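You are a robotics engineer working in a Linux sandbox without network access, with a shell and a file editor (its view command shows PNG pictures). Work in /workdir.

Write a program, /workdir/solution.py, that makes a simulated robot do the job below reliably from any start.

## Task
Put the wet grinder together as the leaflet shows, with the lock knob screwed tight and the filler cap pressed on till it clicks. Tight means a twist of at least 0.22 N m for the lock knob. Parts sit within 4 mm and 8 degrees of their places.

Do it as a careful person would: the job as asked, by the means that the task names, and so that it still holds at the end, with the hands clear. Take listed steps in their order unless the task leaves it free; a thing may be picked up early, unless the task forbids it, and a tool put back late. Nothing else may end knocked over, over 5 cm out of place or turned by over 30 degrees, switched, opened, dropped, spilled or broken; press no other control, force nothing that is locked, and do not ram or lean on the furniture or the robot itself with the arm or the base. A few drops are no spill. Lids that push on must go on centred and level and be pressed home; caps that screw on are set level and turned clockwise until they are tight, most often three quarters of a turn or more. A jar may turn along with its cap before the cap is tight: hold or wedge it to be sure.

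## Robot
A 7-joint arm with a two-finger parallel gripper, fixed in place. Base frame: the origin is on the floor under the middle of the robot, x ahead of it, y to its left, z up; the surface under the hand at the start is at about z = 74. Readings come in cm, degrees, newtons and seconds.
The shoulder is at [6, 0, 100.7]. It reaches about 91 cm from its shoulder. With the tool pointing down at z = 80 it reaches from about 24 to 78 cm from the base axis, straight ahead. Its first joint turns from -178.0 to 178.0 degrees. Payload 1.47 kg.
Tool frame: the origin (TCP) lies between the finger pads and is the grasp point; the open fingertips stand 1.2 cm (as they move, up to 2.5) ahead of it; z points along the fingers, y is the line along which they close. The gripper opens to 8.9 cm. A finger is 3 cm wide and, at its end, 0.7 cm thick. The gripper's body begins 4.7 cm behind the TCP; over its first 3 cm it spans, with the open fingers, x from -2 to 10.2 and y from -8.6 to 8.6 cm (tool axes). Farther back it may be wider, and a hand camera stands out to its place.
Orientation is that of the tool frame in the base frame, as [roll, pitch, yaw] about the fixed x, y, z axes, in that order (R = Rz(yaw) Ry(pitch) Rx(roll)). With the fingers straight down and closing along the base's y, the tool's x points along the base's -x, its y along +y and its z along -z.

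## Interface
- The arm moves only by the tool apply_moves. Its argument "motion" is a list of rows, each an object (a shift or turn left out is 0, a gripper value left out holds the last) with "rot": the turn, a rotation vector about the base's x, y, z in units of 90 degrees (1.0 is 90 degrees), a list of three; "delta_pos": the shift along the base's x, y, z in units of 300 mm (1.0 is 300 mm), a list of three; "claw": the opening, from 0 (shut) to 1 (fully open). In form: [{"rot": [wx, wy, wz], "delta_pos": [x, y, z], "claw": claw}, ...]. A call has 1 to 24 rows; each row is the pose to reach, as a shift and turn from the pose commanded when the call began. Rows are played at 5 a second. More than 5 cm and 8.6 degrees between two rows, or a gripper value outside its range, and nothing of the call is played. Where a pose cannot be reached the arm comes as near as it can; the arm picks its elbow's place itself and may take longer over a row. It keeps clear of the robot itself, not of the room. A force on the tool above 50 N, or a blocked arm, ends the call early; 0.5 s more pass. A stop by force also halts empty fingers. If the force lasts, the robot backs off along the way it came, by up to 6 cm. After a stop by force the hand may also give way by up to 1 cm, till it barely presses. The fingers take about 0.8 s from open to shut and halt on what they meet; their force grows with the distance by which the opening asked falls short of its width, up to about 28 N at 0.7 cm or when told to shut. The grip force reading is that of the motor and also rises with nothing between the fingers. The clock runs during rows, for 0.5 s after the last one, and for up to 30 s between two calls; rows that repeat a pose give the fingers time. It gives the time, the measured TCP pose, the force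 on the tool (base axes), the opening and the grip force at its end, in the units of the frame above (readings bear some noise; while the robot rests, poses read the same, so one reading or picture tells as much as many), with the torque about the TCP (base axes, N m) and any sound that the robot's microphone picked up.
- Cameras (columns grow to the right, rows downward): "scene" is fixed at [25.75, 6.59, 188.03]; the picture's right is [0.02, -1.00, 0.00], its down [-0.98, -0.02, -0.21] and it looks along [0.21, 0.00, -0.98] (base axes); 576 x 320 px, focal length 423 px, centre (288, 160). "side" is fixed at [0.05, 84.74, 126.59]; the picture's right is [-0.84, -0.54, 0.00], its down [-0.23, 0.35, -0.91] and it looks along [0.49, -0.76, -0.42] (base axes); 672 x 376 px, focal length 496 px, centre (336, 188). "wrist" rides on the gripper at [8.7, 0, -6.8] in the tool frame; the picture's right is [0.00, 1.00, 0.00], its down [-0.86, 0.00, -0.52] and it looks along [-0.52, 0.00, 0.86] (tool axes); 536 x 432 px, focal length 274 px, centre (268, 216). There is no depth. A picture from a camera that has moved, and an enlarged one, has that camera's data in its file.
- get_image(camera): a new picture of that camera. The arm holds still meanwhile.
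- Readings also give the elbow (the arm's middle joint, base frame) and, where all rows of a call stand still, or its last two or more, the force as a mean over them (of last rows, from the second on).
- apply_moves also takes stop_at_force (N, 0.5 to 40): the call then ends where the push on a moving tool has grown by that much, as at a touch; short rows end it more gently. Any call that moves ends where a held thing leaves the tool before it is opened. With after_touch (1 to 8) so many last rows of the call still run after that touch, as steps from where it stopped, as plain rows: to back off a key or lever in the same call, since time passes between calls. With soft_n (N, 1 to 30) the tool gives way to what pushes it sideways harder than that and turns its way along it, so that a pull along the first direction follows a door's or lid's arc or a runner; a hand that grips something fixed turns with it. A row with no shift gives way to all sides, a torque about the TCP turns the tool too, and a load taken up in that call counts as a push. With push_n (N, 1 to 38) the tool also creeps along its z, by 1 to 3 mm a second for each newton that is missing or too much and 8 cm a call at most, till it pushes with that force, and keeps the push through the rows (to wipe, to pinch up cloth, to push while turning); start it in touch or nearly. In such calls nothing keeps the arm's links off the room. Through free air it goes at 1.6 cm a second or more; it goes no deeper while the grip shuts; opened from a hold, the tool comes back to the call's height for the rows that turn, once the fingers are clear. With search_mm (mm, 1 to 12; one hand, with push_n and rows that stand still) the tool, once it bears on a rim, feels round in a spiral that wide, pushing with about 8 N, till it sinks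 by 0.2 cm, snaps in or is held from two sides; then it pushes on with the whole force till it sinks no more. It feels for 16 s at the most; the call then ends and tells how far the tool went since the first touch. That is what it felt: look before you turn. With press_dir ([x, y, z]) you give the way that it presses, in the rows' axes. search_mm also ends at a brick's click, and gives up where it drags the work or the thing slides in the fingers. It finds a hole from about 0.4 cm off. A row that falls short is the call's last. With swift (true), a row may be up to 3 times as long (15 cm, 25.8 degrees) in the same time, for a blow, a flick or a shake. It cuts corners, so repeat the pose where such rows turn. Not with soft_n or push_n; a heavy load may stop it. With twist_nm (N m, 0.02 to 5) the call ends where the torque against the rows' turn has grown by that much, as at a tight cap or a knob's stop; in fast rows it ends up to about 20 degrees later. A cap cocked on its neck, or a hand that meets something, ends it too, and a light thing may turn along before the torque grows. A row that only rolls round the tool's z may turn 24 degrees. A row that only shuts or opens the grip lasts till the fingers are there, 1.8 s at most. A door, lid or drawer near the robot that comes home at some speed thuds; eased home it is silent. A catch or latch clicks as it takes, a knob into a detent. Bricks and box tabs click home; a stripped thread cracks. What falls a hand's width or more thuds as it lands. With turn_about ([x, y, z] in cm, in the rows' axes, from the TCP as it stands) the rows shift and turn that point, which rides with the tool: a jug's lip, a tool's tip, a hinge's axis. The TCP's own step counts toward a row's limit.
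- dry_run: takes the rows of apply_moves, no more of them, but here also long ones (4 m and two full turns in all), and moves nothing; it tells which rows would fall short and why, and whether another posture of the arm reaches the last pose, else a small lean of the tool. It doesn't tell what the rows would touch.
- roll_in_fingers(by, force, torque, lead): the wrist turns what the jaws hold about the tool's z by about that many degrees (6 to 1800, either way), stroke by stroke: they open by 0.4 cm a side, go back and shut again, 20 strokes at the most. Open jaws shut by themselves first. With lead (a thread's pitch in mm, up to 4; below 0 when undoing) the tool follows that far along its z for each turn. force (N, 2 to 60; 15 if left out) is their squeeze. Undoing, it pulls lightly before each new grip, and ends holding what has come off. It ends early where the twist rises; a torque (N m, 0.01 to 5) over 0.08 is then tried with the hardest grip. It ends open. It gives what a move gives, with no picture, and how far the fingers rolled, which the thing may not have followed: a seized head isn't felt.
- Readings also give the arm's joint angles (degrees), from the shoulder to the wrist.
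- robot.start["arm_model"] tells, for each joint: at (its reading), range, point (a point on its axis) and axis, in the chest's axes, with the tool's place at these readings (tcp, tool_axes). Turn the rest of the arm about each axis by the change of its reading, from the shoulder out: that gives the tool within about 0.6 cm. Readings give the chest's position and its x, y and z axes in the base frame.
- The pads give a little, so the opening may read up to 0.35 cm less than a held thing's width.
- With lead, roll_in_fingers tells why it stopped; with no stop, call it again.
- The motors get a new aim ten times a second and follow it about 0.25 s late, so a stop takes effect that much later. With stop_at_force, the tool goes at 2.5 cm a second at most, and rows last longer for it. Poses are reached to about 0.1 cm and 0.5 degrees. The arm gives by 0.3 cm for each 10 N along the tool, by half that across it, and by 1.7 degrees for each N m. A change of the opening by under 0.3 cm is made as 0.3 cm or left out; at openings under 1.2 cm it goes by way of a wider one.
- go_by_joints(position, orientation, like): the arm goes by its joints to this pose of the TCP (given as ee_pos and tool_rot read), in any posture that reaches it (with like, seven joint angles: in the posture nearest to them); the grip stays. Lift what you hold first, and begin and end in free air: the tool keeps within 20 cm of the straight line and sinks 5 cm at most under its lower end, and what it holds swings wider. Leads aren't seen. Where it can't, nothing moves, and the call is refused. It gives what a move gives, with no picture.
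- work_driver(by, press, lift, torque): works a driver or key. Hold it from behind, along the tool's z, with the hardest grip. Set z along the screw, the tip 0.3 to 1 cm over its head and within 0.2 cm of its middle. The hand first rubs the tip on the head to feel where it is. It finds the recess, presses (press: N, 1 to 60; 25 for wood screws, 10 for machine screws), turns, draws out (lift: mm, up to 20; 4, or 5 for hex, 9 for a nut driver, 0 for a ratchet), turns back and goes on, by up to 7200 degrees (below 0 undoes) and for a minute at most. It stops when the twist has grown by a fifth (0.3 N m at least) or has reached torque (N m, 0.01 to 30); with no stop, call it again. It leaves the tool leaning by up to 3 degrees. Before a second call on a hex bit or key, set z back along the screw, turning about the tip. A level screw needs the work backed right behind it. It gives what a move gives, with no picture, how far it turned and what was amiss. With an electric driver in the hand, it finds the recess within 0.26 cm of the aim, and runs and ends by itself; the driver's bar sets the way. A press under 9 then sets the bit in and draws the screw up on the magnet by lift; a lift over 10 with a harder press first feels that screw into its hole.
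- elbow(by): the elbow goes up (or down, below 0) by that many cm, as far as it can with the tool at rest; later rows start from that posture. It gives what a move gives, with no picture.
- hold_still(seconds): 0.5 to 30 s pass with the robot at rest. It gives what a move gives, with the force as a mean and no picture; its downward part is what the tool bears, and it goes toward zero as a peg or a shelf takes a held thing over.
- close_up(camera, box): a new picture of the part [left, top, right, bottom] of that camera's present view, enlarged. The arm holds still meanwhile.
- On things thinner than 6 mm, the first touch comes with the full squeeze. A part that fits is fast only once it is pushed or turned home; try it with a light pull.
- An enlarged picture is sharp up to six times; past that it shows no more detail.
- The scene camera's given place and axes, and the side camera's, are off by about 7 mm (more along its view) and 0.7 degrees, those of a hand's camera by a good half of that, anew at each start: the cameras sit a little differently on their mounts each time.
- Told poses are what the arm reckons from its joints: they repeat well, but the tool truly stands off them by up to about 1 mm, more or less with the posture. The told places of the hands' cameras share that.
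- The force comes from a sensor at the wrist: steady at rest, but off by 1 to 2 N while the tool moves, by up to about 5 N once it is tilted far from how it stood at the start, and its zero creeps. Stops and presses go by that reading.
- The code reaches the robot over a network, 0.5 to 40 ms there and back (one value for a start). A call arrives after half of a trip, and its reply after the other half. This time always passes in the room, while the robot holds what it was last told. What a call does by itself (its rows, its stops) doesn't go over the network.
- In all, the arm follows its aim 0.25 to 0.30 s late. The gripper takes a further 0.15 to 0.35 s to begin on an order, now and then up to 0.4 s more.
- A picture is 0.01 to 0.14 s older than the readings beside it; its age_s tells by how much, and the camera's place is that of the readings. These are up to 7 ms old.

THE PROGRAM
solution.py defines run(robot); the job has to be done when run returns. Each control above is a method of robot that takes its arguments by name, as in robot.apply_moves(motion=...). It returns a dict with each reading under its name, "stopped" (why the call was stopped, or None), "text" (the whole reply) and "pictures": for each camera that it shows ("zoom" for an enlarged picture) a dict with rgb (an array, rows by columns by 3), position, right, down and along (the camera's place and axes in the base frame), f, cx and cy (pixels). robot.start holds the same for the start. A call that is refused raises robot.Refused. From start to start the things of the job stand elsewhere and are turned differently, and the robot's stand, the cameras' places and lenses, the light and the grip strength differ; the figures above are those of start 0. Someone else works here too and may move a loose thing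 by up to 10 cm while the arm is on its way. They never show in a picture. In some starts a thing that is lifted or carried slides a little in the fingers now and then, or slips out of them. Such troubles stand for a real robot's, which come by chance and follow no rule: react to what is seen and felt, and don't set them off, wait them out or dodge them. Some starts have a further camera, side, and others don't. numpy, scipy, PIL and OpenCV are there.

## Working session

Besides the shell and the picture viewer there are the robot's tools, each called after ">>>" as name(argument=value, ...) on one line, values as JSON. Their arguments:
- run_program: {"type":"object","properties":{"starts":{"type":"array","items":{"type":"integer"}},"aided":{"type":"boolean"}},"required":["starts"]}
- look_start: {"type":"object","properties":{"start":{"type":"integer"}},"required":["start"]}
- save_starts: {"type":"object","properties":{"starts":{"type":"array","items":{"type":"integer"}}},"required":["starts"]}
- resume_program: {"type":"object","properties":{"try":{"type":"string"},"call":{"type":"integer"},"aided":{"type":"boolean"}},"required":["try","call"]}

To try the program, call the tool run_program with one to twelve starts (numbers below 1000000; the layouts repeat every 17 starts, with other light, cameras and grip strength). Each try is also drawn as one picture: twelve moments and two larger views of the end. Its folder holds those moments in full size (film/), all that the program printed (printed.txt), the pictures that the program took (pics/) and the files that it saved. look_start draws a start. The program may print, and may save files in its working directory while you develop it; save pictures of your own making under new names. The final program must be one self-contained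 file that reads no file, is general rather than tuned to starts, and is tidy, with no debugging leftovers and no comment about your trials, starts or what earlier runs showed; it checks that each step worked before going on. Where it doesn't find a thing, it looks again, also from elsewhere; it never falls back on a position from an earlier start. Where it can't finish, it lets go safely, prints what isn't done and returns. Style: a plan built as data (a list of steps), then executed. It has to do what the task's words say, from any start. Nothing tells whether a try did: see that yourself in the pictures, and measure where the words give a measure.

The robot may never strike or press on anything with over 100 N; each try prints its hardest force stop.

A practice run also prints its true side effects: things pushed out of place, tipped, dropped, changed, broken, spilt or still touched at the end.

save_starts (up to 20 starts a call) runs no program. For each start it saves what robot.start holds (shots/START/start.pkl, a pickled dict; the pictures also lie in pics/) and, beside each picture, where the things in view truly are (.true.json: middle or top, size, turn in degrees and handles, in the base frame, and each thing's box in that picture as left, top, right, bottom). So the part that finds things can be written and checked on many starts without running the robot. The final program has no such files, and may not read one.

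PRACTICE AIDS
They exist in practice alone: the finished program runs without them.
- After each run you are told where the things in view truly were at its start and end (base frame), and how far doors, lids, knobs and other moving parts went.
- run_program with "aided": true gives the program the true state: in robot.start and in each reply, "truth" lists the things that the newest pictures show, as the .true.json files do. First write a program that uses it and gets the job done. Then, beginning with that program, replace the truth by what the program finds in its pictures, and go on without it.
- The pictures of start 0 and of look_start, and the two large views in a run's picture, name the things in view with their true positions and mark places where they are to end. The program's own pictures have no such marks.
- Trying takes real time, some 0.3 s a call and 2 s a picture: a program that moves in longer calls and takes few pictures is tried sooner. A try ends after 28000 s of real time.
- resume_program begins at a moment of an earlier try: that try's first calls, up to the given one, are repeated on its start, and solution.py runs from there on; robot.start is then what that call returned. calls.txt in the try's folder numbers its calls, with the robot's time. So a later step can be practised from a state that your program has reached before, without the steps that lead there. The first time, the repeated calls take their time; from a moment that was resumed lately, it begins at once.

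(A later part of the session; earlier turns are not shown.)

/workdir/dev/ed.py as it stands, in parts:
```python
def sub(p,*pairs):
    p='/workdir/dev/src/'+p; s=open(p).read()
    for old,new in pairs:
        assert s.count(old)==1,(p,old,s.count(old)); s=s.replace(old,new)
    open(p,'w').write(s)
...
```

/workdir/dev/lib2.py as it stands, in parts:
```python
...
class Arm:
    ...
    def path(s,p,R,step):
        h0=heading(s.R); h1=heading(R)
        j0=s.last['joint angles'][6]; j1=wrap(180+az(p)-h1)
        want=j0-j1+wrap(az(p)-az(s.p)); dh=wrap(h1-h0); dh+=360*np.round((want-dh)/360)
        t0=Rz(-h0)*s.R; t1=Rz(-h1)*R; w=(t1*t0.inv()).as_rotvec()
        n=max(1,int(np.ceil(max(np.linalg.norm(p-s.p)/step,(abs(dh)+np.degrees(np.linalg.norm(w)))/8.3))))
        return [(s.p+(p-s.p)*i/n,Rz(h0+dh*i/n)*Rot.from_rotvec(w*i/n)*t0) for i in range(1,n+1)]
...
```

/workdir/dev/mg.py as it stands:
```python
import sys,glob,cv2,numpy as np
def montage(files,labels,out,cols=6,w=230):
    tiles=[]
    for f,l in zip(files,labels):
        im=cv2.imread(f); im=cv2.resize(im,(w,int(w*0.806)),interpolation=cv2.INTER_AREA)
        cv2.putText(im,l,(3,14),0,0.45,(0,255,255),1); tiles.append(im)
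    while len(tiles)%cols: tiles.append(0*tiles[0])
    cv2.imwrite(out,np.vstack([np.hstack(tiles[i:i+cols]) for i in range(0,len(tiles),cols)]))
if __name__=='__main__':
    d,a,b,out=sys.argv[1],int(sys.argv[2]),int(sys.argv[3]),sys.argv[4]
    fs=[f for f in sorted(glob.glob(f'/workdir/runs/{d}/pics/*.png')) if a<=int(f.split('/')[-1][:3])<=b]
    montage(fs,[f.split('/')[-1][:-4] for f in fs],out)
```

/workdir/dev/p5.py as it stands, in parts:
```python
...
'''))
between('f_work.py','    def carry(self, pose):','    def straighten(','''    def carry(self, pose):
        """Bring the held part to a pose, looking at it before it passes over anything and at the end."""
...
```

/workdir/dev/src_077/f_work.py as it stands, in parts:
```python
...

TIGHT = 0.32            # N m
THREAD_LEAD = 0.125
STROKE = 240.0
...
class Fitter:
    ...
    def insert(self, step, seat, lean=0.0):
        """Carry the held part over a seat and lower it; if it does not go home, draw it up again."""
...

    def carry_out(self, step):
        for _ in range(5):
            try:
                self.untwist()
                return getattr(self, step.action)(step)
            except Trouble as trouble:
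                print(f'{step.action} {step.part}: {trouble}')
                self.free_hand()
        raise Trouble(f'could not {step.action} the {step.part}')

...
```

View /workdir/dev/m1.png

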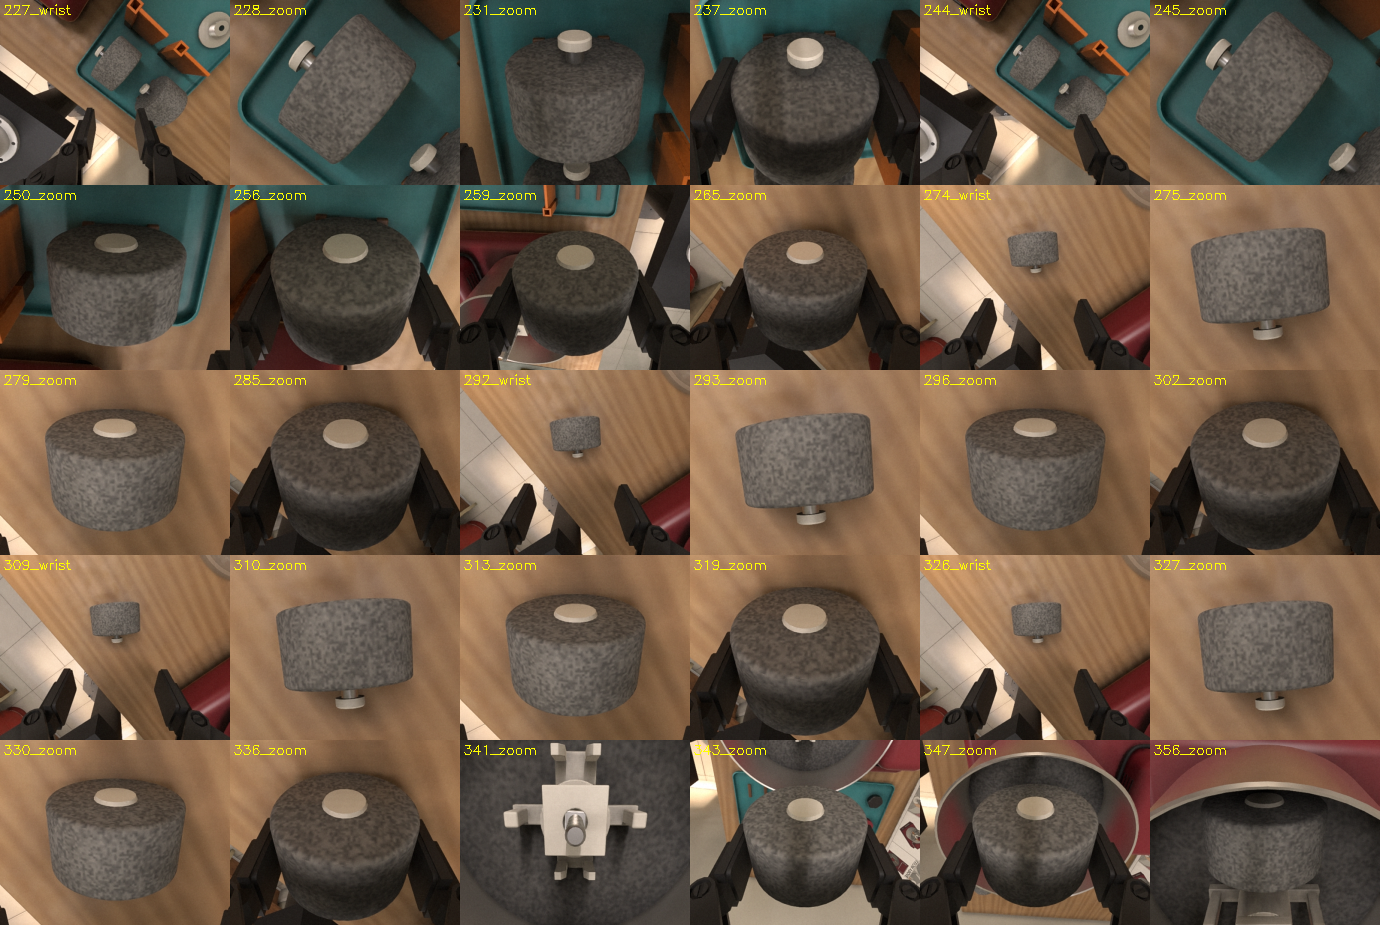

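View /workdir/dev/m2.png

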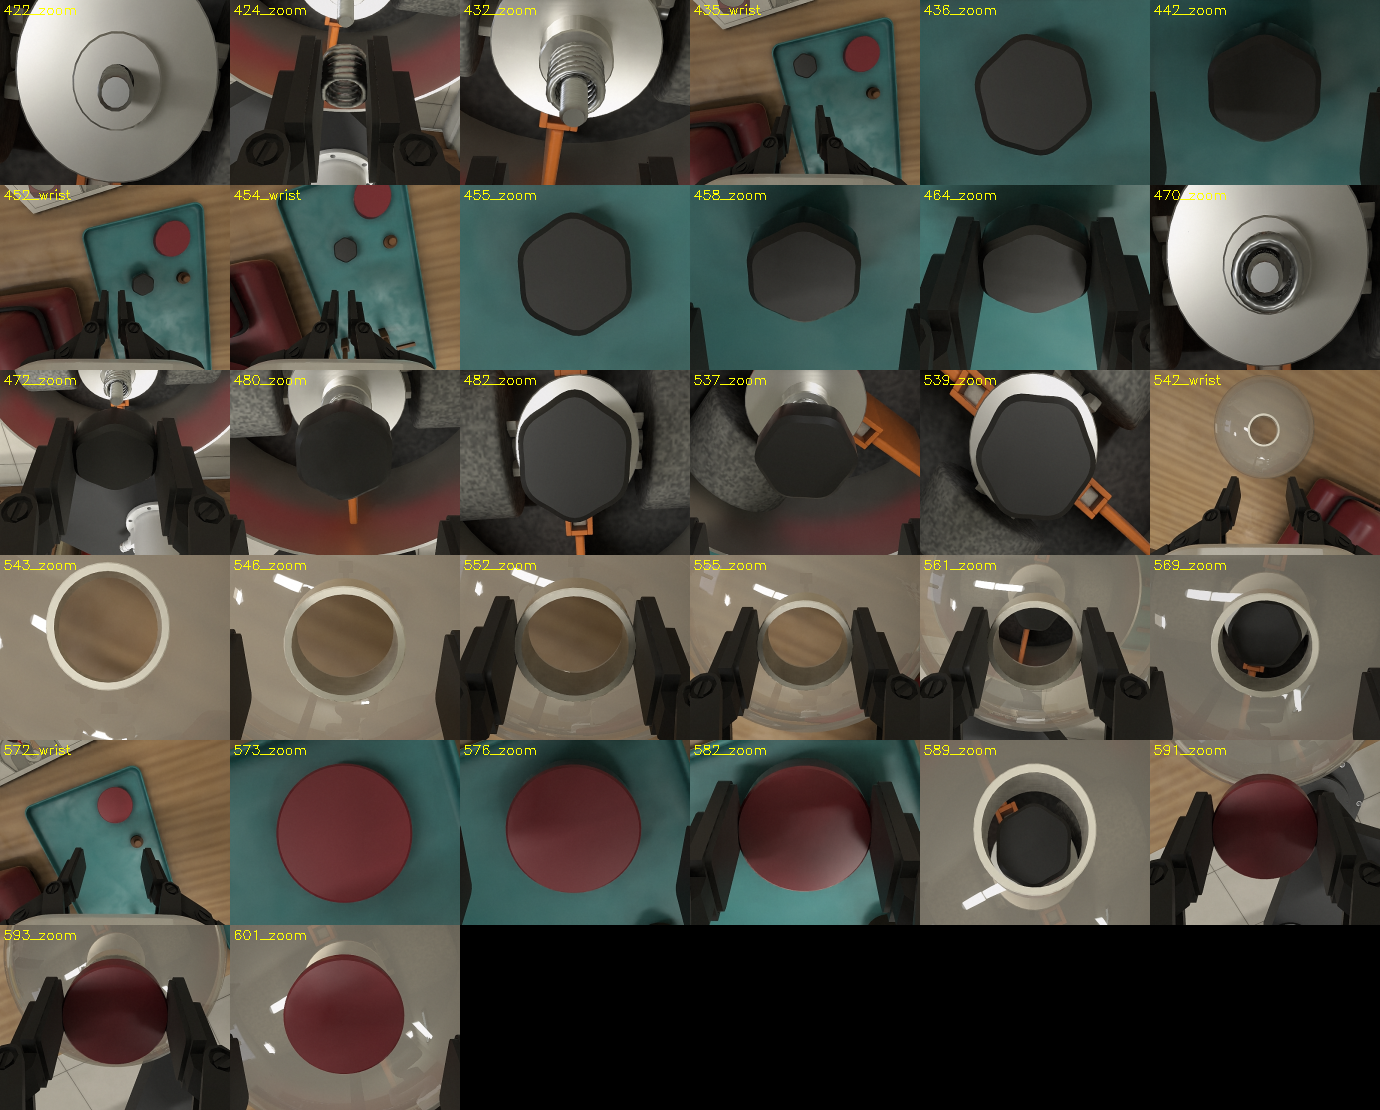

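```bash
cd /workdir; cat > solution.py <<'EOF'
def show(r):
    print({k:r[k] for k in ('time_s','ee_pos','tool_rot','force','moment','width','grasp_force','stopped')})
def run(robot):
    show(robot.start)
    show(robot.hold_still(seconds=0.5))
    for _ in range(8):
        show(robot.apply_moves(motion=[{'delta_pos':[0,0,0.3*k/30]} for k in range(1,4)]))
    for _ in range(4):
        show(robot.hold_still(seconds=1.0))
EOF
```

```text
(no output)
```

>>> resume_program(try="runs/078_start165", call=263)

```text
start 165: the program ran to its end; ended at 459 s after 13 calls; force stops 0; side effects: grinder stone0 is still touched; picture: runs/079_start165/film.png
truly, at the start (base frame, cm): wet grinder middle [51.2, 10.8, 85.6], turned -86.0 degrees; drive ring middle [59.9, -9.1, 75.0], turned -88.0 degrees; grinder drum middle [40.2, 39.6, 79.4], turned -87.0 degrees; nylon washer middle [60.2, -20.6, 75.4], turned -88.0 degrees; roller holder middle [50.9, -10.9, 77.3], turned -88.0 degrees; roller stone middle [35.9, -10.2, 78.2], turned -88.0 degrees; batter wiper middle [42.9, -10.3, 77.7], turned -178.0 degrees; roller stone middle [36.1, -19.5, 78.2], turned -88.0 degrees; batter wiper middle [43.1, -18.3, 77.7], turned -178.0 degrees; pressure plate middle [51.7, -20.1, 75.2], turned -88.0 degrees; steel spring middle [59.5, -15.4, 75.3], turned -88.0 degrees; drum lid middle [64.4, 40.3, 77.9], turned -87.0 degrees; lock knob middle [67.4, -9.4, 75.5], turned -88.0 degrees; filler cap middle [67.3, -18.9, 75.1], turned -88.0 degrees
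truly, at the end (base frame, cm): wet grinder middle [51.2, 10.8, 85.6], turned -86.0 degrees; drive ring middle [46.3, 10.5, 82.1], turned 5.0 degrees; grinder drum middle [46.4, 10.5, 88.1], turned -129.0 degrees; nylon washer middle [46.3, 10.4, 91.3], turned -67.0 degrees; roller holder middle [46.3, 10.5, 89.4], turned -84.0 degrees; roller stone middle [35.7, 39.5, 85.0], turned 60.0 degrees; batter wiper middle [42.9, -10.3, 77.7], turned -178.0 degrees; roller stone middle [36.1, -19.5, 78.2], turned -88.0 degrees; batter wiper middle [43.1, -18.3, 77.7], turned -178.0 degrees; pressure plate middle [51.7, -20.1, 75.2], turned -88.0 degrees; drum lid middle [64.4, 40.3, 77.9], turned -87.0 degrees; lock knob middle [67.4, -9.4, 75.5], turned -88.0 degrees; filler cap middle [67.3, -18.9, 75.1], turned -88.0 degrees
0.1, 59.6], 'force': [-0.2, 0.0, 0.1], 'moment': [-0.01, -0.07, -0.02], 'width': 7.56, 'grasp_force': 27.1, 'stopped': None}
{'time_s': 445.6, 'ee_pos': [35.58, 39.31, 79.74], 'tool_rot': [-179.9, 0.1, 59.5], 'force': [-0.2, 0.1, -5.3], 'moment': [-0.08, -0.04, -0.02], 'width': 7.56, 'grasp_force': 27.7, 'stopped': None}
{'time_s': 446.7, 'ee_pos': [35.62, 39.32, 80.61], 'tool_rot': [-180.0, 0.1, 59.6], 'force': [-0.2, 0.1, -5.0], 'moment': [-0.06, -0.04, 0.0], 'width': 7.56, 'grasp_force': 28.4, 'stopped': None}
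{'time_s': 447.8, 'ee_pos': [35.63, 39.3, 81.56], 'tool_rot': [-179.9, 0.2, 59.6], 'force': [-0.2, -0.1, -5.1], 'moment': [-0.03, -0.03, -0.02], 'width': 7.56, 'grasp_force': 27.3, 'stopped': None}
{'time_s': 448.9, 'ee_pos': [35.61, 39.34, 82.4], 'tool_rot': [-180.0, 0.1, 59.6], 'force': [-0.3, -0.1, -5.1], 'moment': [-0.02, -0.04, -0.01], 'width': 7.56, 'grasp_force': 27.6, 'stopped': None}
{'time_s': 450.0, 'ee_pos': [35.6, 39.32, 83.28], 'tool_rot': [-179.9, 0.2, 59.6], 'force': [-0.6, -0.1, -5.3], 'moment': [-0.02, -0.09, -0.02], 'width': 7.56, 'grasp_force': 27.5, 'stopped': None}
{'time_s': 451.1, 'ee_pos': [35.64, 39.33, 84.24], 'tool_rot': [-180.0, 0.1, 59.6], 'force': [-0.3, -0.1, -5.1], 'moment': [-0.03, -0.04, -0.02], 'width': 7.56, 'grasp_force': 27.7, 'stopped': None}
{'time_s': 452.2, 'ee_pos': [35.62, 39.32, 85.13], 'tool_rot': [-179.9, 0.1, 59.6], 'force': [-0.4, 0.0, -5.1], 'moment': [-0.05, -0.06, -0.02], 'width': 7.56, 'grasp_force': 27.6, 'stopped': None}
{'time_s': 453.4, 'ee_pos': [35.64, 39.34, 86.03], 'tool_rot': [-180.0, 0.1, 59.6], 'force': [-0.4, 0.1, -4.9], 'moment': [-0.03, -0.07, -0.01], 'width': 7.56, 'grasp_force': 27.4, 'stopped': None}
{'time_s': 454.9, 'ee_pos': [35.61, 39.36, 86.01], 'tool_rot': [-179.9, 0.1, 59.6], 'force': [-0.2, 0.0, -5.1], 'moment': [-0.04, -0.02, -0.02], 'width': 7.56, 'grasp_force': 27.6, 'stopped': None}
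{'time_s': 456.4, 'ee_pos': [35.61, 39.36, 86.01], 'tool_rot': [-179.9, 0.2, 59.6], 'force': [-0.3, 0.1, -5.0], 'moment': [-0.05, -0.04, -0.02], 'width': 7.56, 'grasp_force': 27.9, 'stopped': None}
{'time_s': 457.9, 'ee_pos': [35.6, 39.36, 86.01], 'tool_rot': [-179.9, 0.1, 59.6], 'force': [-0.2, -0.1, -5.0], 'moment': [-0.04, -0.03, -0.02], 'width': 7.56, 'grasp_force': 27.8, 'stopped': None}
{'time_s': 459.4, 'ee_pos': [35.61, 39.36, 86.01], 'tool_rot': [-179.9, 0.1, 59.6], 'force': [-0.2, 0.1, -5.1], 'moment': [-0.06, -0.03, -0.02], 'width': 7.56, 'grasp_force': 28.2, 'stopped': None}
```

```bash
cd /workdir; cat > solution.py <<'EOF'
def run(robot):
    print(robot.start['text'])
EOF
```

```text
(no output)
```

>>> resume_program(try="runs/078_start165", call=266)

```text
start 165: the program ran to its end; ended at 449 s after 0 calls; force stops 0; side effects: grinder stone0 is still touched; picture: runs/080_start165/film.png
truly, at the start (base frame, cm): wet grinder middle [51.2, 10.8, 85.6], turned -86.0 degrees; drive ring middle [59.9, -9.1, 75.0], turned -88.0 degrees; grinder drum middle [40.2, 39.6, 79.4], turned -87.0 degrees; nylon washer middle [60.2, -20.6, 75.4], turned -88.0 degrees; roller holder middle [50.9, -10.9, 77.3], turned -88.0 degrees; roller stone middle [35.9, -10.2, 78.2], turned -88.0 degrees; batter wiper middle [42.9, -10.3, 77.7], turned -178.0 degrees; roller stone middle [36.1, -19.5, 78.2], turned -88.0 degrees; batter wiper middle [43.1, -18.3, 77.7], turned -178.0 degrees; pressure plate middle [51.7, -20.1, 75.2], turned -88.0 degrees; steel spring middle [59.5, -15.4, 75.3], turned -88.0 degrees; drum lid middle [64.4, 40.3, 77.9], turned -87.0 degrees; lock knob middle [67.4, -9.4, 75.5], turned -88.0 degrees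; filler cap middle [67.3, -18.9, 75.1], turned -88.0 degrees
truly, at the end (base frame, cm): wet grinder middle [51.2, 10.8, 85.6], turned -86.0 degrees; grinder drum middle [46.4, 10.5, 88.1], turned -129.0 degrees; roller holder middle [46.3, 10.5, 89.4], turned -84.0 degrees; roller stone middle [35.6, 39.5, 104.3], turned 60.0 degrees; batter wiper middle [42.9, -10.3, 77.7], turned -178.0 degrees; roller stone middle [36.1, -19.5, 78.2], turned -88.0 degrees; batter wiper middle [43.1, -18.3, 77.7], turned -178.0 degrees; pressure plate middle [51.7, -20.1, 75.2], turned -88.0 degrees; drum lid middle [64.4, 40.3, 77.9], turned -87.0 degrees; lock knob middle [67.4, -9.4, 75.5], turned -88.0 degrees; filler cap middle [67.3, -18.9, 75.1], turned -88.0 degrees
time_s: 448.6
ee_pos: [35.56, 39.27, 105.38]
tool_rot: [-180.0, 0.1, 59.6]
force: [-0.1, -0.1, -5.2]
moment: [-0.02, -0.01, -0.01]
width: 7.56
grasp_force: 27.3
joint angles: [18.5, 3.0, 35.6, 99.8, -1.7, 77.9, -5.2]
elbow: [10.5, 4.71, 129.71]
joints allow a turn about the tool's z of: [180.0, -170.0]
chest position: [0.01, 0.0, 100.71]
chest axes: [[1.0, 0.0, -0.0001], [0.0, 1.0, -0.0001], [0.0001, 0.0001, 1.0]]
```

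```bash
cd /workdir/dev; python - <<'EOF'
from ed import *
sub('f_work.py',
('''TIGHT = 0.32            # N m
''','''ATTEMPTS = 8            # at each step
TIGHT = 0.32            # N m
'''),
('''    def carry_out(self, step):
        for _ in range(5):
''','''    def carry_out(self, step):
        for _ in range(ATTEMPTS):
'''))
EOF
diff -r src src_077; python build.py; cp -r src src_081; cp ../solution.py clean_081.py; awk 'length>120' ../solution.py | wc -l; python -c "import sys; sys.path.insert(0,'/workdir'); import solution; print(len(solution.PLAN), solution.ATTEMPTS)"; md5sum ../solution.py
```

```text
diff -r src/f_work.py src_077/f_work.py
68d67
< ATTEMPTS = 8            # at each step
460c459
<         for _ in range(ATTEMPTS):
---
>         for _ in range(5):
0
17 8
8dc29b15c1620e404273ac775a04256d  ../solution.py
```

>>> run_program(starts=[176,177,178,179,180,181,182,183,184,185,186,187])

```text
start 176: the program ran to its end; ended at 861 s after 499 calls; force stops 0; side effects: none; picture: runs/081_start176/film.png
truly, at the start (base frame, cm): wet grinder middle [37.0, 33.5, 85.6], turned -40.0 degrees; drive ring middle [62.4, 27.0, 75.0], turned -45.0 degrees; grinder drum middle [13.5, 49.5, 79.4], turned -49.0 degrees; nylon washer middle [70.6, 19.0, 75.4], turned -45.0 degrees; roller holder middle [57.2, 19.6, 77.3], turned -45.0 degrees; roller stone middle [45.9, 9.7, 78.2], turned -45.0 degrees; batter wiper middle [51.0, 14.4, 77.7], turned -135.0 degrees; roller stone middle [52.5, 3.1, 78.2], turned -45.0 degrees; batter wiper middle [56.7, 8.8, 77.7], turned -135.0 degrees; pressure plate middle [64.1, 13.5, 75.2], turned -45.0 degrees; steel spring middle [66.6, 22.3, 75.3], turned -45.0 degrees; drum lid middle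 [32.6, 69.3, 77.9], turned -43.0 degrees; lock knob middle [68.0, 32.0, 75.5], turned -45.0 degrees; filler cap middle [74.6, 25.1, 75.1], turned -45.0 degrees; teal tray middle [60.0, 16.8, 76.7], turned -45.0 degrees
truly, at the end (base frame, cm): wet grinder middle [37.0, 33.5, 85.6], turned -40.0 degrees; drive ring middle [33.9, 29.8, 82.1], turned -141.0 degrees; grinder drum middle [33.8, 29.8, 88.1], turned -101.0 degrees; nylon washer middle [33.8, 29.8, 91.3], turned -98.0 degrees; roller holder middle [33.8, 29.7, 89.4], turned -39.0 degrees; roller stone middle [29.8, 32.9, 88.3], turned 143.0 degrees; batter wiper middle [37.6, 34.4, 88.1], turned -39.0 degrees; roller stone middle [37.8, 26.6, 88.3], turned -37.0 degrees; batter wiper middle [30.1, 25.1, 88.1], turned 141.0 degrees; pressure plate middle [33.8, 29.8, 93.2], turned -16.0 degrees; steel spring middle [33.8, 29.7, 94.9], turned -26.0 degrees; drum lid middle [33.8, 29.8, 96.6], turned -71.0 degrees; lock knob middle [33.8, 29.7, 97.0], turned -61.0 degrees; filler cap middle [33.8, 29.8, 100.1], turned -48.0 degrees

start 177: the program ran to its end; ended at 874 s after 507 calls; force stops 0; side effects: none; picture: runs/081_start177/film.png
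truly, at the start (base frame, cm): wet grinder middle [52.1, 11.5, 85.6], turned -87.0 degrees; drive ring middle [64.0, -9.8, 75.0], turned -91.0 degrees; grinder drum middle [45.3, 40.8, 79.4], turned -89.0 degrees; nylon washer middle [63.8, -21.3, 75.4], turned -91.0 degrees; roller holder middle [54.9, -11.1, 77.3], turned -91.0 degrees; roller stone middle [40.0, -9.7, 78.2], turned -91.0 degrees; batter wiper middle [47.0, -10.2, 77.7], turned 179.0 degrees; roller stone middle [39.8, -19.0, 78.2], turned -91.0 degrees; batter wiper middle [46.8, -18.2, 77.7], turned 179.0 degrees; pressure plate middle [55.3, -20.3, 75.2], turned -91.0 degrees; steel spring middle [63.4, -16.1, 75.3], turned -91.0 degrees; drum lid middle [70.3, 41.2, 77.9], turned -76.0 degrees; lock knob middle [71.5, -10.4, 75.5], turned -91.0 degrees; filler cap middle [71.0, -19.9, 75.1], turned -91.0 degrees
truly, at the end (base frame, cm): wet grinder middle [52.1, 11.5, 85.6], turned -87.0 degrees; grinder drum middle [47.2, 11.3, 88.1], turned -129.0 degrees; roller holder middle [47.1, 11.3, 89.4], turned -87.0 degrees; roller stone middle [47.5, 6.2, 88.3], turned -85.0 degrees; batter wiper middle [53.1, 11.6, 88.1], turned -87.0 degrees; roller stone middle [46.7, 16.4, 88.3], turned 96.0 degrees; batter wiper middle [41.1, 11.0, 88.1], turned 93.0 degrees; pressure plate middle [47.2, 11.3, 93.2], turned -55.0 degrees; drum lid middle [47.1, 11.4, 96.6], turned -91.0 degrees; lock knob middle [47.1, 11.2, 97.0], turned -115.0 degrees; filler cap middle [47.1, 11.4, 100.1], turned 86.0 degrees

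start 178: the program ran to its end; ended at 865 s after 505 calls; force stops 0; side effects: none; picture: runs/081_start178/film.png
truly, at the start (base frame, cm): wet grinder middle [32.6, 41.1, 85.6], turned -41.0 degrees; drive ring middle [56.0, 35.6, 75.0], turned -48.0 degrees; grinder drum middle [9.0, 54.2, 79.4], turned -38.0 degrees; nylon washer middle [63.6, 27.0, 75.4], turned -48.0 degrees; roller holder middle [50.3, 28.5, 77.3], turned -48.0 degrees; roller stone middle [38.3, 19.3, 78.2], turned -48.0 degrees; batter wiper middle [43.8, 23.7, 77.7], turned -138.0 degrees; roller stone middle [44.5, 12.4, 78.2], turned -48.0 degrees; batter wiper middle [49.1, 17.7, 77.7], turned -138.0 degrees; pressure plate middle [56.8, 21.9, 75.2], turned -48.0 degrees; steel spring middle [59.8, 30.5, 75.3], turned -48.0 degrees; drum lid middle [25.0, 75.0, 77.9], turned -51.0 degrees; lock knob middle [61.9, 40.2, 75.5], turned -48.0 degrees; filler cap middle [68.0, 32.9, 75.1], turned -48.0 degrees
truly, at the end (base frame, cm): wet grinder middle [32.6, 41.1, 85.6], turned -41.0 degrees; grinder drum middle [29.4, 37.4, 88.1], turned -48.0 degrees; roller holder middle [29.4, 37.4, 89.4], turned -43.0 degrees; roller stone middle [25.5, 40.8, 88.3], turned 140.0 degrees; batter wiper middle [33.5, 41.7, 88.1], turned -43.0 degrees; roller stone middle [33.2, 34.1, 88.3], turned -39.0 degrees; batter wiper middle [25.3, 33.0, 88.1], turned 137.0 degrees; pressure plate middle [29.4, 37.4, 93.2], turned -11.0 degrees; drum lid middle [29.4, 37.4, 96.6], turned -69.0 degrees; lock knob middle [29.4, 37.4, 97.0], turned -72.0 degrees; filler cap middle [29.4, 37.4, 100.1], turned 25.0 degrees

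start 179: the program ran to its end; ended at 852 s after 504 calls; force stops 0; side effects: none; picture: runs/081_start179/film.png
truly, at the start (base frame, cm): wet grinder middle [53.2, 6.3, 85.6], turned -89.0 degrees; drive ring middle [63.5, -13.9, 75.0], turned -91.0 degrees; grinder drum middle [44.5, 32.0, 79.4], turned -91.0 degrees; nylon washer middle [63.4, -25.4, 75.4], turned -91.0 degrees; roller holder middle [54.5, -15.3, 77.3], turned -91.0 degrees; roller stone middle [39.5, -14.0, 78.2], turned -91.0 degrees; batter wiper middle [46.5, -14.4, 77.7], turned 179.0 degrees; roller stone middle [39.4, -23.3, 78.2], turned -91.0 degrees; batter wiper middle [46.4, -22.4, 77.7], turned 179.0 degrees; pressure plate middle [54.9, -24.5, 75.2], turned -91.0 degrees; steel spring middle [62.9, -20.2, 75.3], turned -91.0 degrees; drum lid middle [69.0, 31.7, 77.9], turned -82.0 degrees; lock knob middle [71.0, -14.5, 75.5], turned -91.0 degrees; filler cap middle [70.6, -24.0, 75.1], turned -91.0 degrees; teal tray middle [54.4, -19.3, 76.7], turned -91.0 degrees
truly, at the end (base frame, cm): wet grinder middle [53.2, 6.3, 85.6], turned -89.0 degrees; grinder drum middle [48.2, 6.1, 88.1], turned -137.0 degrees; roller holder middle [48.3, 6.2, 89.4], turned -89.0 degrees; roller stone middle [48.5, 1.0, 88.3], turned -86.0 degrees; batter wiper middle [54.3, 6.3, 88.1], turned -89.0 degrees; roller stone middle [48.0, 11.3, 88.3], turned 94.0 degrees; batter wiper middle [42.3, 6.1, 88.1], turned 91.0 degrees; pressure plate middle [48.3, 6.2, 93.2], turned -63.0 degrees; steel spring middle [48.2, 6.2, 94.9], turned -62.0 degrees; drum lid middle [48.3, 6.2, 96.6], turned -98.0 degrees; lock knob middle [48.3, 6.2, 97.0], turned -117.0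 degrees; filler cap middle [48.3, 6.2, 100.1], turned -35.0 degrees

start 180: the program ran to its end; ended at 932 s after 520 calls; force stops 0; side effects: none; picture: runs/081_start180/film.png
truly, at the start (base frame, cm): wet grinder middle [39.2, -29.9, 85.6], turned -135.0 degrees; drive ring middle [31.8, -50.9, 75.0], turned -135.0 degrees; grinder drum middle [51.5, -5.4, 79.4], turned -132.0 degrees; nylon washer middle [23.7, -59.0, 75.4], turned -135.0 degrees; roller holder middle [24.4, -45.6, 77.3], turned -135.0 degrees; roller stone middle [14.6, -34.2, 78.2], turned -135.0 degrees; batter wiper middle [19.3, -39.4, 77.7], turned 135.0 degrees; roller stone middle [8.0, -40.8, 78.2], turned -135.0 degrees; batter wiper middle [13.6, -45.1, 77.7], turned 135.0 degrees; pressure plate middle [18.2, -52.5, 75.2], turned -135.0 degrees; steel spring middle [27.0, -55.0, 75.3], turned -135.0 degrees; drum lid middle [70.4, -22.4, 77.9], turned -144.0 degrees; lock knob middle [36.8, -56.6, 75.5], turned -135.0 degrees; filler cap middle [29.8, -63.1, 75.1], turned -135.0 degrees
truly, at the end (base frame, cm): wet grinder middle [39.2, -29.9, 85.6], turned -135.0 degrees; grinder drum middle [35.8, -26.4, 88.1], turned -166.0 degrees; roller holder middle [35.8, -26.4, 89.4], turned -135.0 degrees; roller stone middle [32.3, -30.1, 88.3], turned -133.0 degrees; batter wiper middle [40.0, -30.6, 88.1], turned -135.0 degrees; roller stone middle [39.2, -22.7, 88.3], turned 48.0 degrees; batter wiper middle [31.6, -22.1, 88.1], turned 45.0 degrees; pressure plate middle [35.8, -26.4, 93.2], turned -102.0 degrees; steel spring middle [35.8, -26.5, 94.9], turned -109.0 degrees; drum lid middle [35.8, -26.4, 96.6], turned -165.0 degrees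; lock knob middle [35.7, -26.4, 97.0], turned -165.0 degrees; filler cap middle [35.8, -26.4, 100.1], turned -102.0 degrees
place drum: it slipped out of the fingers

start 181: the program ran to its end; ended at 909 s after 520 calls; force stops 0; side effects: none; picture: runs/081_start181/film.png
truly, at the start (base frame, cm): wet grinder middle [48.4, -29.8, 85.6], turned -134.0 degrees; drive ring middle [37.8, -51.6, 75.0], turned -136.0 degrees; grinder drum middle [58.0, -5.0, 79.4], turned -135.0 degrees; nylon washer middle [29.5, -59.6, 75.4], turned -136.0 degrees; roller holder middle [30.5, -46.2, 77.3], turned -136.0 degrees; roller stone middle [20.9, -34.6, 78.2], turned -136.0 degrees; batter wiper middle [25.5, -39.9, 77.7], turned 134.0 degrees; roller stone middle [14.2, -41.1, 78.2], turned -136.0 degrees; batter wiper middle [19.7, -45.5, 77.7], turned 134.0 degrees; pressure plate middle [24.2, -52.9, 75.2], turned -136.0 degrees; drum lid middle [78.9, -21.3, 77.9], turned -125.0 degrees; lock knob middle [42.6, -57.4, 75.5], turned -136.0 degrees; filler cap middle [35.6, -63.8, 75.1], turned -136.0 degrees
truly, at the end (base frame, cm): wet grinder middle [48.4, -29.8, 85.6], turned -134.0 degrees; grinder drum middle [44.8, -26.3, 88.1], turned -178.0 degrees; roller holder middle [44.9, -26.3, 89.4], turned -135.0 degrees; roller stone middle [41.4, -30.0, 88.3], turned -133.0 degrees; batter wiper middle [49.1, -30.6, 88.1], turned -135.0 degrees; roller stone middle [48.4, -22.7, 88.3], turned 47.0 degrees; batter wiper middle [40.7, -22.0, 88.1], turned 45.0 degrees; pressure plate middle [44.9, -26.3, 93.2], turned -104.0 degrees; drum lid middle [44.9, -26.3, 96.6], turned -140.0 degrees; lock knob middle [44.9, -26.3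, 97.0], turned -166.0 degrees; filler cap middle [44.9, -26.3, 100.1], turned 64.0 degrees
place pressure plate: it slipped out of the fingers

start 182: the program ran to its end; ended at 893 s after 515 calls; force stops 0; side effects: none; picture: runs/081_start182/film.png
truly, at the start (base frame, cm): wet grinder middle [51.2, 10.8, 85.6], turned -86.0 degrees; drive ring middle [59.9, -9.1, 75.0], turned -88.0 degrees; grinder drum middle [40.2, 39.6, 79.4], turned -87.0 degrees; nylon washer middle [60.2, -20.6, 75.4], turned -88.0 degrees; roller holder middle [50.9, -10.9, 77.3], turned -88.0 degrees; roller stone middle [35.9, -10.2, 78.2], turned -88.0 degrees; batter wiper middle [42.9, -10.3, 77.7], turned -178.0 degrees; roller stone middle [36.1, -19.5, 78.2], turned -88.0 degrees; batter wiper middle [43.1, -18.3, 77.7], turned -178.0 degrees; pressure plate middle [51.7, -20.1, 75.2], turned -88.0 degrees; steel spring middle [59.5, -15.4, 75.3], turned -88.0 degrees; drum lid middle [64.4, 40.3, 77.9], turned -87.0 degrees; lock knob middle [67.4, -9.4, 75.5], turned -88.0 degrees; filler cap middle [67.3, -18.9, 75.1], turned -88.0 degrees; teal tray middle [51.0, -14.9, 76.7], turned -88.0 degrees
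truly, at the end (base frame, cm): wet grinder middle [51.2, 10.8, 85.6], turned -86.0 degrees; grinder drum middle [46.2, 10.5, 88.1], turned -127.0 degrees; roller holder middle [46.3, 10.5, 89.4], turned -86.0 degrees; roller stone middle [46.8, 5.4, 88.3], turned -84.0 degrees; batter wiper middle [52.3, 11.0, 88.1], turned -86.0 degrees; roller stone middle [45.8, 15.5, 88.3], turned 95.0 degrees; batter wiper middle [40.3, 10.1, 88.1], turned 94.0 degrees; pressure plate middle [46.3, 10.5, 93.2], turned -53.0 degrees; steel spring middle [46.3, 10.4, 94.9], turned -57.0 degrees; drum lid middle [46.3, 10.5, 96.6], turned -107.0 degrees; lock knob middle [46.3, 10.5, 97.0], turned -107.0 degrees; filler cap middle [46.3, 10.5, 100.1], turned 71.0 degrees

start 183: the program ran to its end; ended at 946 s after 559 calls; force stops 0; side effects: none; picture: runs/081_start183/film.png
truly, at the start (base frame, cm): wet grinder middle [60.4, 2.2, 85.6], turned -87.0 degrees; drive ring middle [68.5, -19.1, 75.0], turned -92.0 degrees; grinder drum middle [49.9, 28.8, 79.4], turned -83.0 degrees; nylon washer middle [68.0, -30.6, 75.4], turned -92.0 degrees; roller holder middle [59.5, -20.3, 77.3], turned -92.0 degrees; roller stone middle [44.5, -18.5, 78.2], turned -92.0 degrees; batter wiper middle [51.5, -19.2, 77.7], turned 178.0 degrees; roller stone middle [44.1, -27.8, 78.2], turned -92.0 degrees; batter wiper middle [51.2, -27.2, 77.7], turned 178.0 degrees; pressure plate middle [59.6, -29.5, 75.2], turned -92.0 degrees; steel spring middle [67.8, -25.4, 75.3], turned -92.0 degrees; drum lid middle [74.6, 28.1, 77.9], turned -92.0 degrees; lock knob middle [76.0, -19.9, 75.5], turned -92.0 degrees; filler cap middle [75.3, -29.4, 75.1], turned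 -92.0 degrees
truly, at the end (base frame, cm): wet grinder middle [60.4, 2.2, 85.6], turned -87.0 degrees; drive ring middle [55.5, 1.9, 82.1], turned 156.0 degrees; grinder drum middle [55.5, 2.0, 88.1], turned -106.0 degrees; roller holder middle [55.5, 2.0, 89.4], turned -87.0 degrees; roller stone middle [55.0, 7.0, 88.3], turned 95.0 degrees; batter wiper middle [61.4, 2.3, 88.1], turned -87.0 degrees; roller stone middle [55.9, -3.1, 88.3], turned -85.0 degrees; batter wiper middle [49.5, 1.6, 88.1], turned 93.0 degrees; pressure plate middle [55.5, 2.0, 93.2], turned -67.0 degrees; steel spring middle [55.4, 2.0, 94.9], turned -68.0 degrees; drum lid middle [55.4, 2.0, 96.6], turned -107.0 degrees; lock knob middle [55.4, 2.0, 97.0], turned -170.0 degrees; filler cap middle [55.4, 2.0, 100.1], turned 20.0 degrees
place drum: it is not where it was
place drum: it slipped out of the fingers

start 184: the program ran to its end; ended at 923 s after 527 calls; force stops 0; side effects: none; picture: runs/081_start184/film.png
truly, at the start (base frame, cm): wet grinder middle [29.4, 45.5, 85.6], turned -43.0 degrees; drive ring middle [51.2, 37.9, 75.0], turned -44.0 degrees; grinder drum middle [6.1, 57.0, 79.4], turned -41.0 degrees; nylon washer middle [59.5, 30.0, 75.4], turned -44.0 degrees; roller holder middle [46.1, 30.4, 77.3], turned -44.0 degrees; roller stone middle [34.9, 20.3, 78.2], turned -44.0 degrees; batter wiper middle [40.0, 25.2, 77.7], turned -134.0 degrees; roller stone middle [41.6, 13.9, 78.2], turned -44.0 degrees; batter wiper middle [45.7, 19.6, 77.7], turned -134.0 degrees; pressure plate middle [53.0, 24.4, 75.2], turned -44.0 degrees; steel spring middle [55.4, 33.2, 75.3], turned -44.0 degrees; drum lid middle [21.4, 78.1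, 77.9], turned -45.0 degrees; lock knob middle [56.7, 43.0, 75.5], turned -44.0 degrees; filler cap middle [63.4, 36.2, 75.1], turned -44.0 degrees; teal tray middle [48.9, 27.6, 76.7], turned -44.0 degrees
truly, at the end (base frame, cm): wet grinder middle [29.4, 45.5, 85.6], turned -43.0 degrees; grinder drum middle [26.0, 41.9, 88.1], turned -69.0 degrees; roller holder middle [26.0, 41.9, 89.4], turned -45.0 degrees; roller stone middle [29.8, 38.4, 88.3], turned -41.0 degrees; batter wiper middle [30.2, 46.1, 88.1], turned -45.0 degrees; roller stone middle [22.1, 45.4, 88.3], turned 138.0 degrees; batter wiper middle [21.8, 37.6, 88.1], turned 135.0 degrees; pressure plate middle [26.0, 41.8, 93.2], turned -5.0 degrees; steel spring middle [26.0, 41.8, 94.9], turned -15.0 degrees; drum lid middle [26.0, 41.9, 96.6], turned -58.0 degrees; lock knob middle [26.0, 41.8, 97.0], turned -66.0 degrees; filler cap middle [26.0, 41.9, 100.1], turned 124.0 degrees

start 185: the program ran to its end; ended at 896 s after 533 calls; force stops 1, the hardest at 50 N; side effects: none; picture: runs/081_start185/film.png
truly, at the start (base frame, cm): wet grinder middle [50.0, 8.3, 85.6], turned -92.0 degrees; drive ring middle [59.5, -13.8, 75.0], turned -89.0 degrees; grinder drum middle [39.5, 33.7, 79.4], turned -92.0 degrees; nylon washer middle [59.7, -25.3, 75.4], turned -89.0 degrees; roller holder middle [50.5, -15.4, 77.3], turned -89.0 degrees; roller stone middle [35.5, -14.6, 78.2], turned -89.0 degrees; batter wiper middle [42.5, -14.8, 77.7], turned -179.0 degrees; roller stone middle [35.7, -23.9, 78.2], turned -89.0 degrees; batter wiper middle [42.6, -22.8, 77.7], turned -179.0 degrees; pressure plate middle [51.2, -24.6, 75.2], turned -89.0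 degrees; steel spring middle [59.1, -20.1, 75.3], turned -89.0 degrees; drum lid middle [65.9, 35.1, 77.9], turned -76.0 degrees; lock knob middle [67.0, -14.2, 75.5], turned -89.0 degrees; filler cap middle [66.9, -23.7, 75.1], turned -89.0 degrees; teal tray middle [50.6, -19.4, 76.7], turned -89.0 degrees
truly, at the end (base frame, cm): wet grinder middle [50.0, 8.3, 85.6], turned -92.0 degrees; drive ring middle [45.2, 8.5, 82.1], turned 11.0 degrees; grinder drum middle [45.2, 8.5, 88.1], turned -135.0 degrees; nylon washer middle [45.1, 8.4, 91.3], turned -58.0 degrees; roller holder middle [45.1, 8.5, 89.4], turned -92.0 degrees; roller stone middle [45.1, 3.4, 88.3], turned -90.0 degrees; batter wiper middle [51.1, 8.3, 88.1], turned -92.0 degrees; roller stone middle [45.1, 13.5, 88.3], turned 90.0 degrees; batter wiper middle [39.1, 8.6, 88.1], turned 88.0 degrees; pressure plate middle [45.1, 8.5, 93.2], turned -53.0 degrees; steel spring middle [45.0, 8.5, 94.9], turned -62.0 degrees; drum lid middle [45.1, 8.6, 96.6], turned -94.0 degrees; lock knob middle [45.1, 8.5, 97.0], turned -113.0 degrees; filler cap middle [45.1, 8.6, 100.1], turned 71.0 degrees
place drum: the arm was stopped: stopped in row 5: the force on the tool passed its limit at 50 N (the readings are from after the stop); the commanded pose is now the measured one
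place lid: it slipped out of the fingers

start 186: the program ran to its end; ended at 913 s after 537 calls; force stops 0; side effects: none; picture: runs/081_start186/film.png
truly, at the start (base frame, cm): wet grinder middle [42.3, 36.4, 85.6], turned -48.0 degrees; drive ring middle [61.5, 28.3, 75.0], turned -45.0 degrees; grinder drum middle [17.4, 45.6, 79.4], turned -44.0 degrees; nylon washer middle [69.7, 20.2, 75.4], turned -45.0 degrees; roller holder middle [56.2, 20.9, 77.3], turned -45.0 degrees; roller stone middle [44.8, 11.0, 78.2], turned -45.0 degrees; batter wiper middle [50.0, 15.8, 77.7], turned -135.0 degrees; roller stone middle [51.4, 4.5, 78.2], turned -45.0 degrees; batter wiper middle [55.7, 10.1, 77.7], turned -135.0 degrees; pressure plate middle [63.1, 14.7, 75.2], turned -45.0 degrees; steel spring middle [65.6, 23.5, 75.3], turned -45.0 degrees; drum lid middle [33.1, 69.0, 77.9], turned -23.0 degrees; lock knob middle [67.2, 33.2, 75.5], turned -45.0 degrees; filler cap middle [73.7, 26.3, 75.1], turned -45.0 degrees; teal tray middle [59.0, 18.0, 76.7], turned -45.0 degrees
truly, at the end (base frame, cm): wet grinder middle [42.3, 36.4, 85.6], turned -48.0 degrees; grinder drum middle [38.7, 33.1, 88.1], turned -66.0 degrees; roller holder middle [38.7, 33.1, 89.4], turned -47.0 degrees; roller stone middle [42.2, 29.4, 88.3], turned -46.0 degrees; batter wiper middle [43.1, 37.1, 88.1], turned -47.0 degrees; roller stone middle [35.1, 36.7, 88.3], turned 135.0 degrees; batter wiper middle [34.2, 29.1, 88.1], turned 133.0 degrees; pressure plate middle [38.7, 33.0, 93.2], turned -12.0 degrees; drum lid middle [38.6, 33.0, 96.6], turned -41.0 degrees; filler cap middle [38.6, 33.0, 100.1], turned -15.0 degrees

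start 187: the program ran to its end; ended at 869 s after 505 calls; force stops 0; side effects: none; picture: runs/081_start187/film.png
truly, at the start (base frame, cm): wet grinder middle [49.3, 10.5, 85.6], turned -87.0 degrees; drive ring middle [60.3, -9.5, 75.0], turned -91.0 degrees; grinder drum middle [39.8, 37.6, 79.4], turned -88.0 degrees; nylon washer middle [60.2, -21.0, 75.4], turned -91.0 degrees; roller holder middle [51.3, -10.9, 77.3], turned -91.0 degrees; roller stone middle [36.3, -9.6, 78.2], turned -91.0 degrees; batter wiper middle [43.3, -10.0, 77.7], turned 179.0 degrees; roller stone middle [36.2, -18.9, 78.2], turned -91.0 degrees; batter wiper middle [43.2, -18.0, 77.7], turned 179.0 degrees; pressure plate middle [51.7, -20.1, 75.2], turned -91.0 degrees; steel spring middle [59.8, -15.8, 75.3], turned -91.0 degrees; drum lid middle [63.5, 37.2, 77.9], turned -94.0 degrees; lock knob middle [67.8, -10.1, 75.5], turned -91.0 degrees; filler cap middle [67.4, -19.6, 75.1], turned -91.0 degrees
truly, at the end (base frame, cm): wet grinder middle [49.3, 10.5, 85.6], turned -87.0 degrees; grinder drum middle [44.3, 10.2, 88.1], turned -130.0 degrees; nylon washer middle [44.4, 10.2, 91.3], turned -59.0 degrees; roller holder middle [44.4, 10.2, 89.4], turned -86.0 degrees; roller stone middle [44.8, 5.2, 88.3], turned -84.0 degrees; batter wiper middle [50.3, 10.7, 88.1], turned -86.0 degrees; roller stone middle [43.9, 15.3, 88.3], turned 96.0 degrees; batter wiper middle [38.4, 9.9, 88.1], turned 94.0 degrees; pressure plate middle [44.3, 10.2, 93.2], turned -55.0 degrees; drum lid middle [44.4, 10.3, 96.6], turned -109.0 degrees; lock knob middle [44.3, 10.3, 97.0], turned -108.0 degrees; filler cap middle [44.4, 10.3, 100.1], turned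 74.0 degrees
```

```bash
cd /workdir/runs; awk '$2>100 && $2<250' 081_start185/calls.txt | awk '{printf "%s:%s:%s ", $1,$2,substr($4,1,5)}'; echo; ls 081_start185/pics | grep png | sed -n '14,45p' | tr '\n' ' '; cd ../dev; python mg.py 081_start185 75 150 m1.png
```

```text
47:101.0:apply 48:101.0:close 49:102.4:apply 50:102.4:close 51:103.8:apply 52:104.8:apply 53:105.7:apply 54:111.0:apply 55:116.3:apply 56:121.7:apply 57:124.3:apply 58:125.7:apply 59:127.6:apply 60:128.9:apply 61:128.9:close 62:130.9:apply 63:133.9:apply 64:135.6:apply 65:135.6:get_i 66:135.7:close 67:137.1:apply 68:138.4:apply 69:138.4:close 70:139.6:apply 71:140.6:apply 72:141.5:apply 73:145.2:apply 74:146.7:apply 75:146.7:close 76:149.7:apply 77:151.2:apply 78:151.2:close 79:154.1:apply 80:155.6:apply 81:157.3:apply 82:159.6:apply 83:159.6:get_i 84:159.7:close 85:160.7:apply 86:164.0:apply 87:164.0:close 88:165.2:apply 89:166.1:apply 90:167.1:apply 91:170.9:apply 92:172.2:apply 93:172.2:close 94:175.1:apply 95:180.1:apply 96:180.1:close 97:184.8:apply 98:184.8:close 99:186.4:apply 100:187.4:apply 101:188.3:apply 102:193.6:apply 103:199.1:apply 104:205.2:apply 105:207.0:apply 106:208.3:apply 107:211.0:apply 108:212.3:apply 109:212.4:close 110:213.8:apply 111:217.3:apply 112:219.6:apply 113:219.6:get_i 114:219.8:close 115:221.7:apply 116:223.4:apply 117:223.4:close 118:224.8:apply 119:225.7:apply 120:226.6:apply 121:228.0:apply 122:229.5:apply 123:229.5:close 124:231.6:apply 125:233.4:apply 126:237.7:apply 127:237.7:close 128:239.3:apply 129:239.3:close 130:240.7:apply 131:241.6:apply 132:242.6:apply 133:247.9:apply 
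030_zoom.png 032_zoom.png 036_zoom.png 039_zoom.png 042_wrist.png 043_zoom.png 048_zoom.png 055_zoom.png 060_zoom.png 063_zoom.png 077_zoom.png 081_wrist.png 082_zoom.png 086_zoom.png 093_zoom.png 096_zoom.png 102_wrist.png 103_zoom.png 107_zoom.png 113_zoom.png 117_zoom.png 120_zoom.png 133_zoom.png 137_wrist.png 138_zoom.png 142_zoom.png 148_zoom.png 153_zoom.png 155_zoom.png 165_zoom.png 169_wrist.png 170_zoom.png 
```

View /workdir/dev/m1.png

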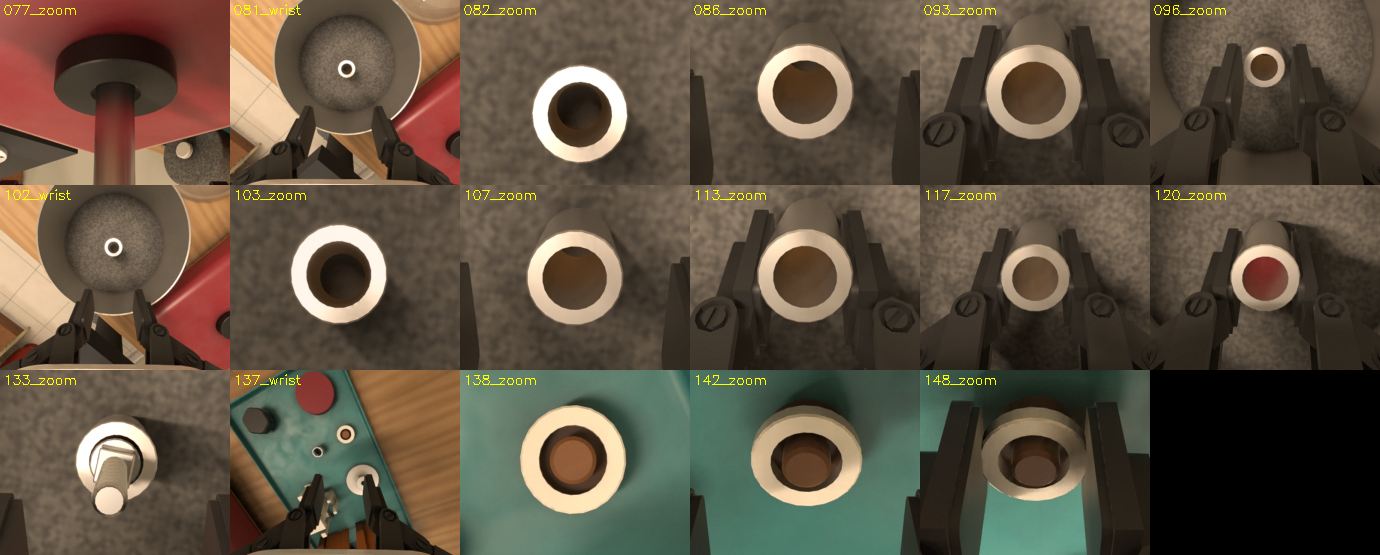

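```bash
cd /workdir/runs/081_start185; for n in 093 096 102 117; do cat pics/${n}_*.json; echo; done; ls film; python - <<'EOF'
import cv2,numpy as np
a=[cv2.imread(f'pics/{n}.png') for n in ('096_zoom','117_zoom')]
cv2.imwrite('/workdir/dev/m1.png',np.hstack(a))
EOF
cd /workdir; cat > solution.py <<'EOF'
def run(robot):
    print(robot.start['text'])
EOF
```

```text
{"position": [41.83, 36.37, 90.49], "right": [0.7466, -0.6654, 0.0003], "down": [-0.6635, -0.7444, 0.0742], "along": [-0.0492, -0.0555, -0.9973], "f": 716.9, "cx": 279.3, "cy": -5.8, "age_s": 0.033}
{"position": [41.99, 36.43, 96.48], "right": [0.7443, -0.6678, 0.0013], "down": [-0.6672, -0.7434, 0.0472], "along": [-0.0305, -0.036, -0.9989], "f": 517.5, "cx": 278.5, "cy": 54.3, "age_s": 0.046}
{"position": [39.42, 33.58, 100.58], "right": [0.7082, -0.7061, 0.0014], "down": [-0.6863, -0.6878, 0.2366], "along": [-0.1661, -0.1685, -0.9716], "f": 273.5, "cx": 268.0, "cy": 216.0, "age_s": 0.027}
{"position": [41.88, 36.5, 115.61], "right": [0.7382, -0.6745, -0.0047], "down": [-0.6716, -0.7355, 0.0894], "along": [-0.0638, -0.0628, -0.996], "f": 522.3, "cx": 279.1, "cy": 53.9, "age_s": 0.033}
00_0s.png
01_40s.png
02_79s.png
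03_122s.png
04_154s.png
05_223s.png
06_280s.png
07_391s.png
08_486s.png
09_668s.png
10_784s.png
11_896s.png
```

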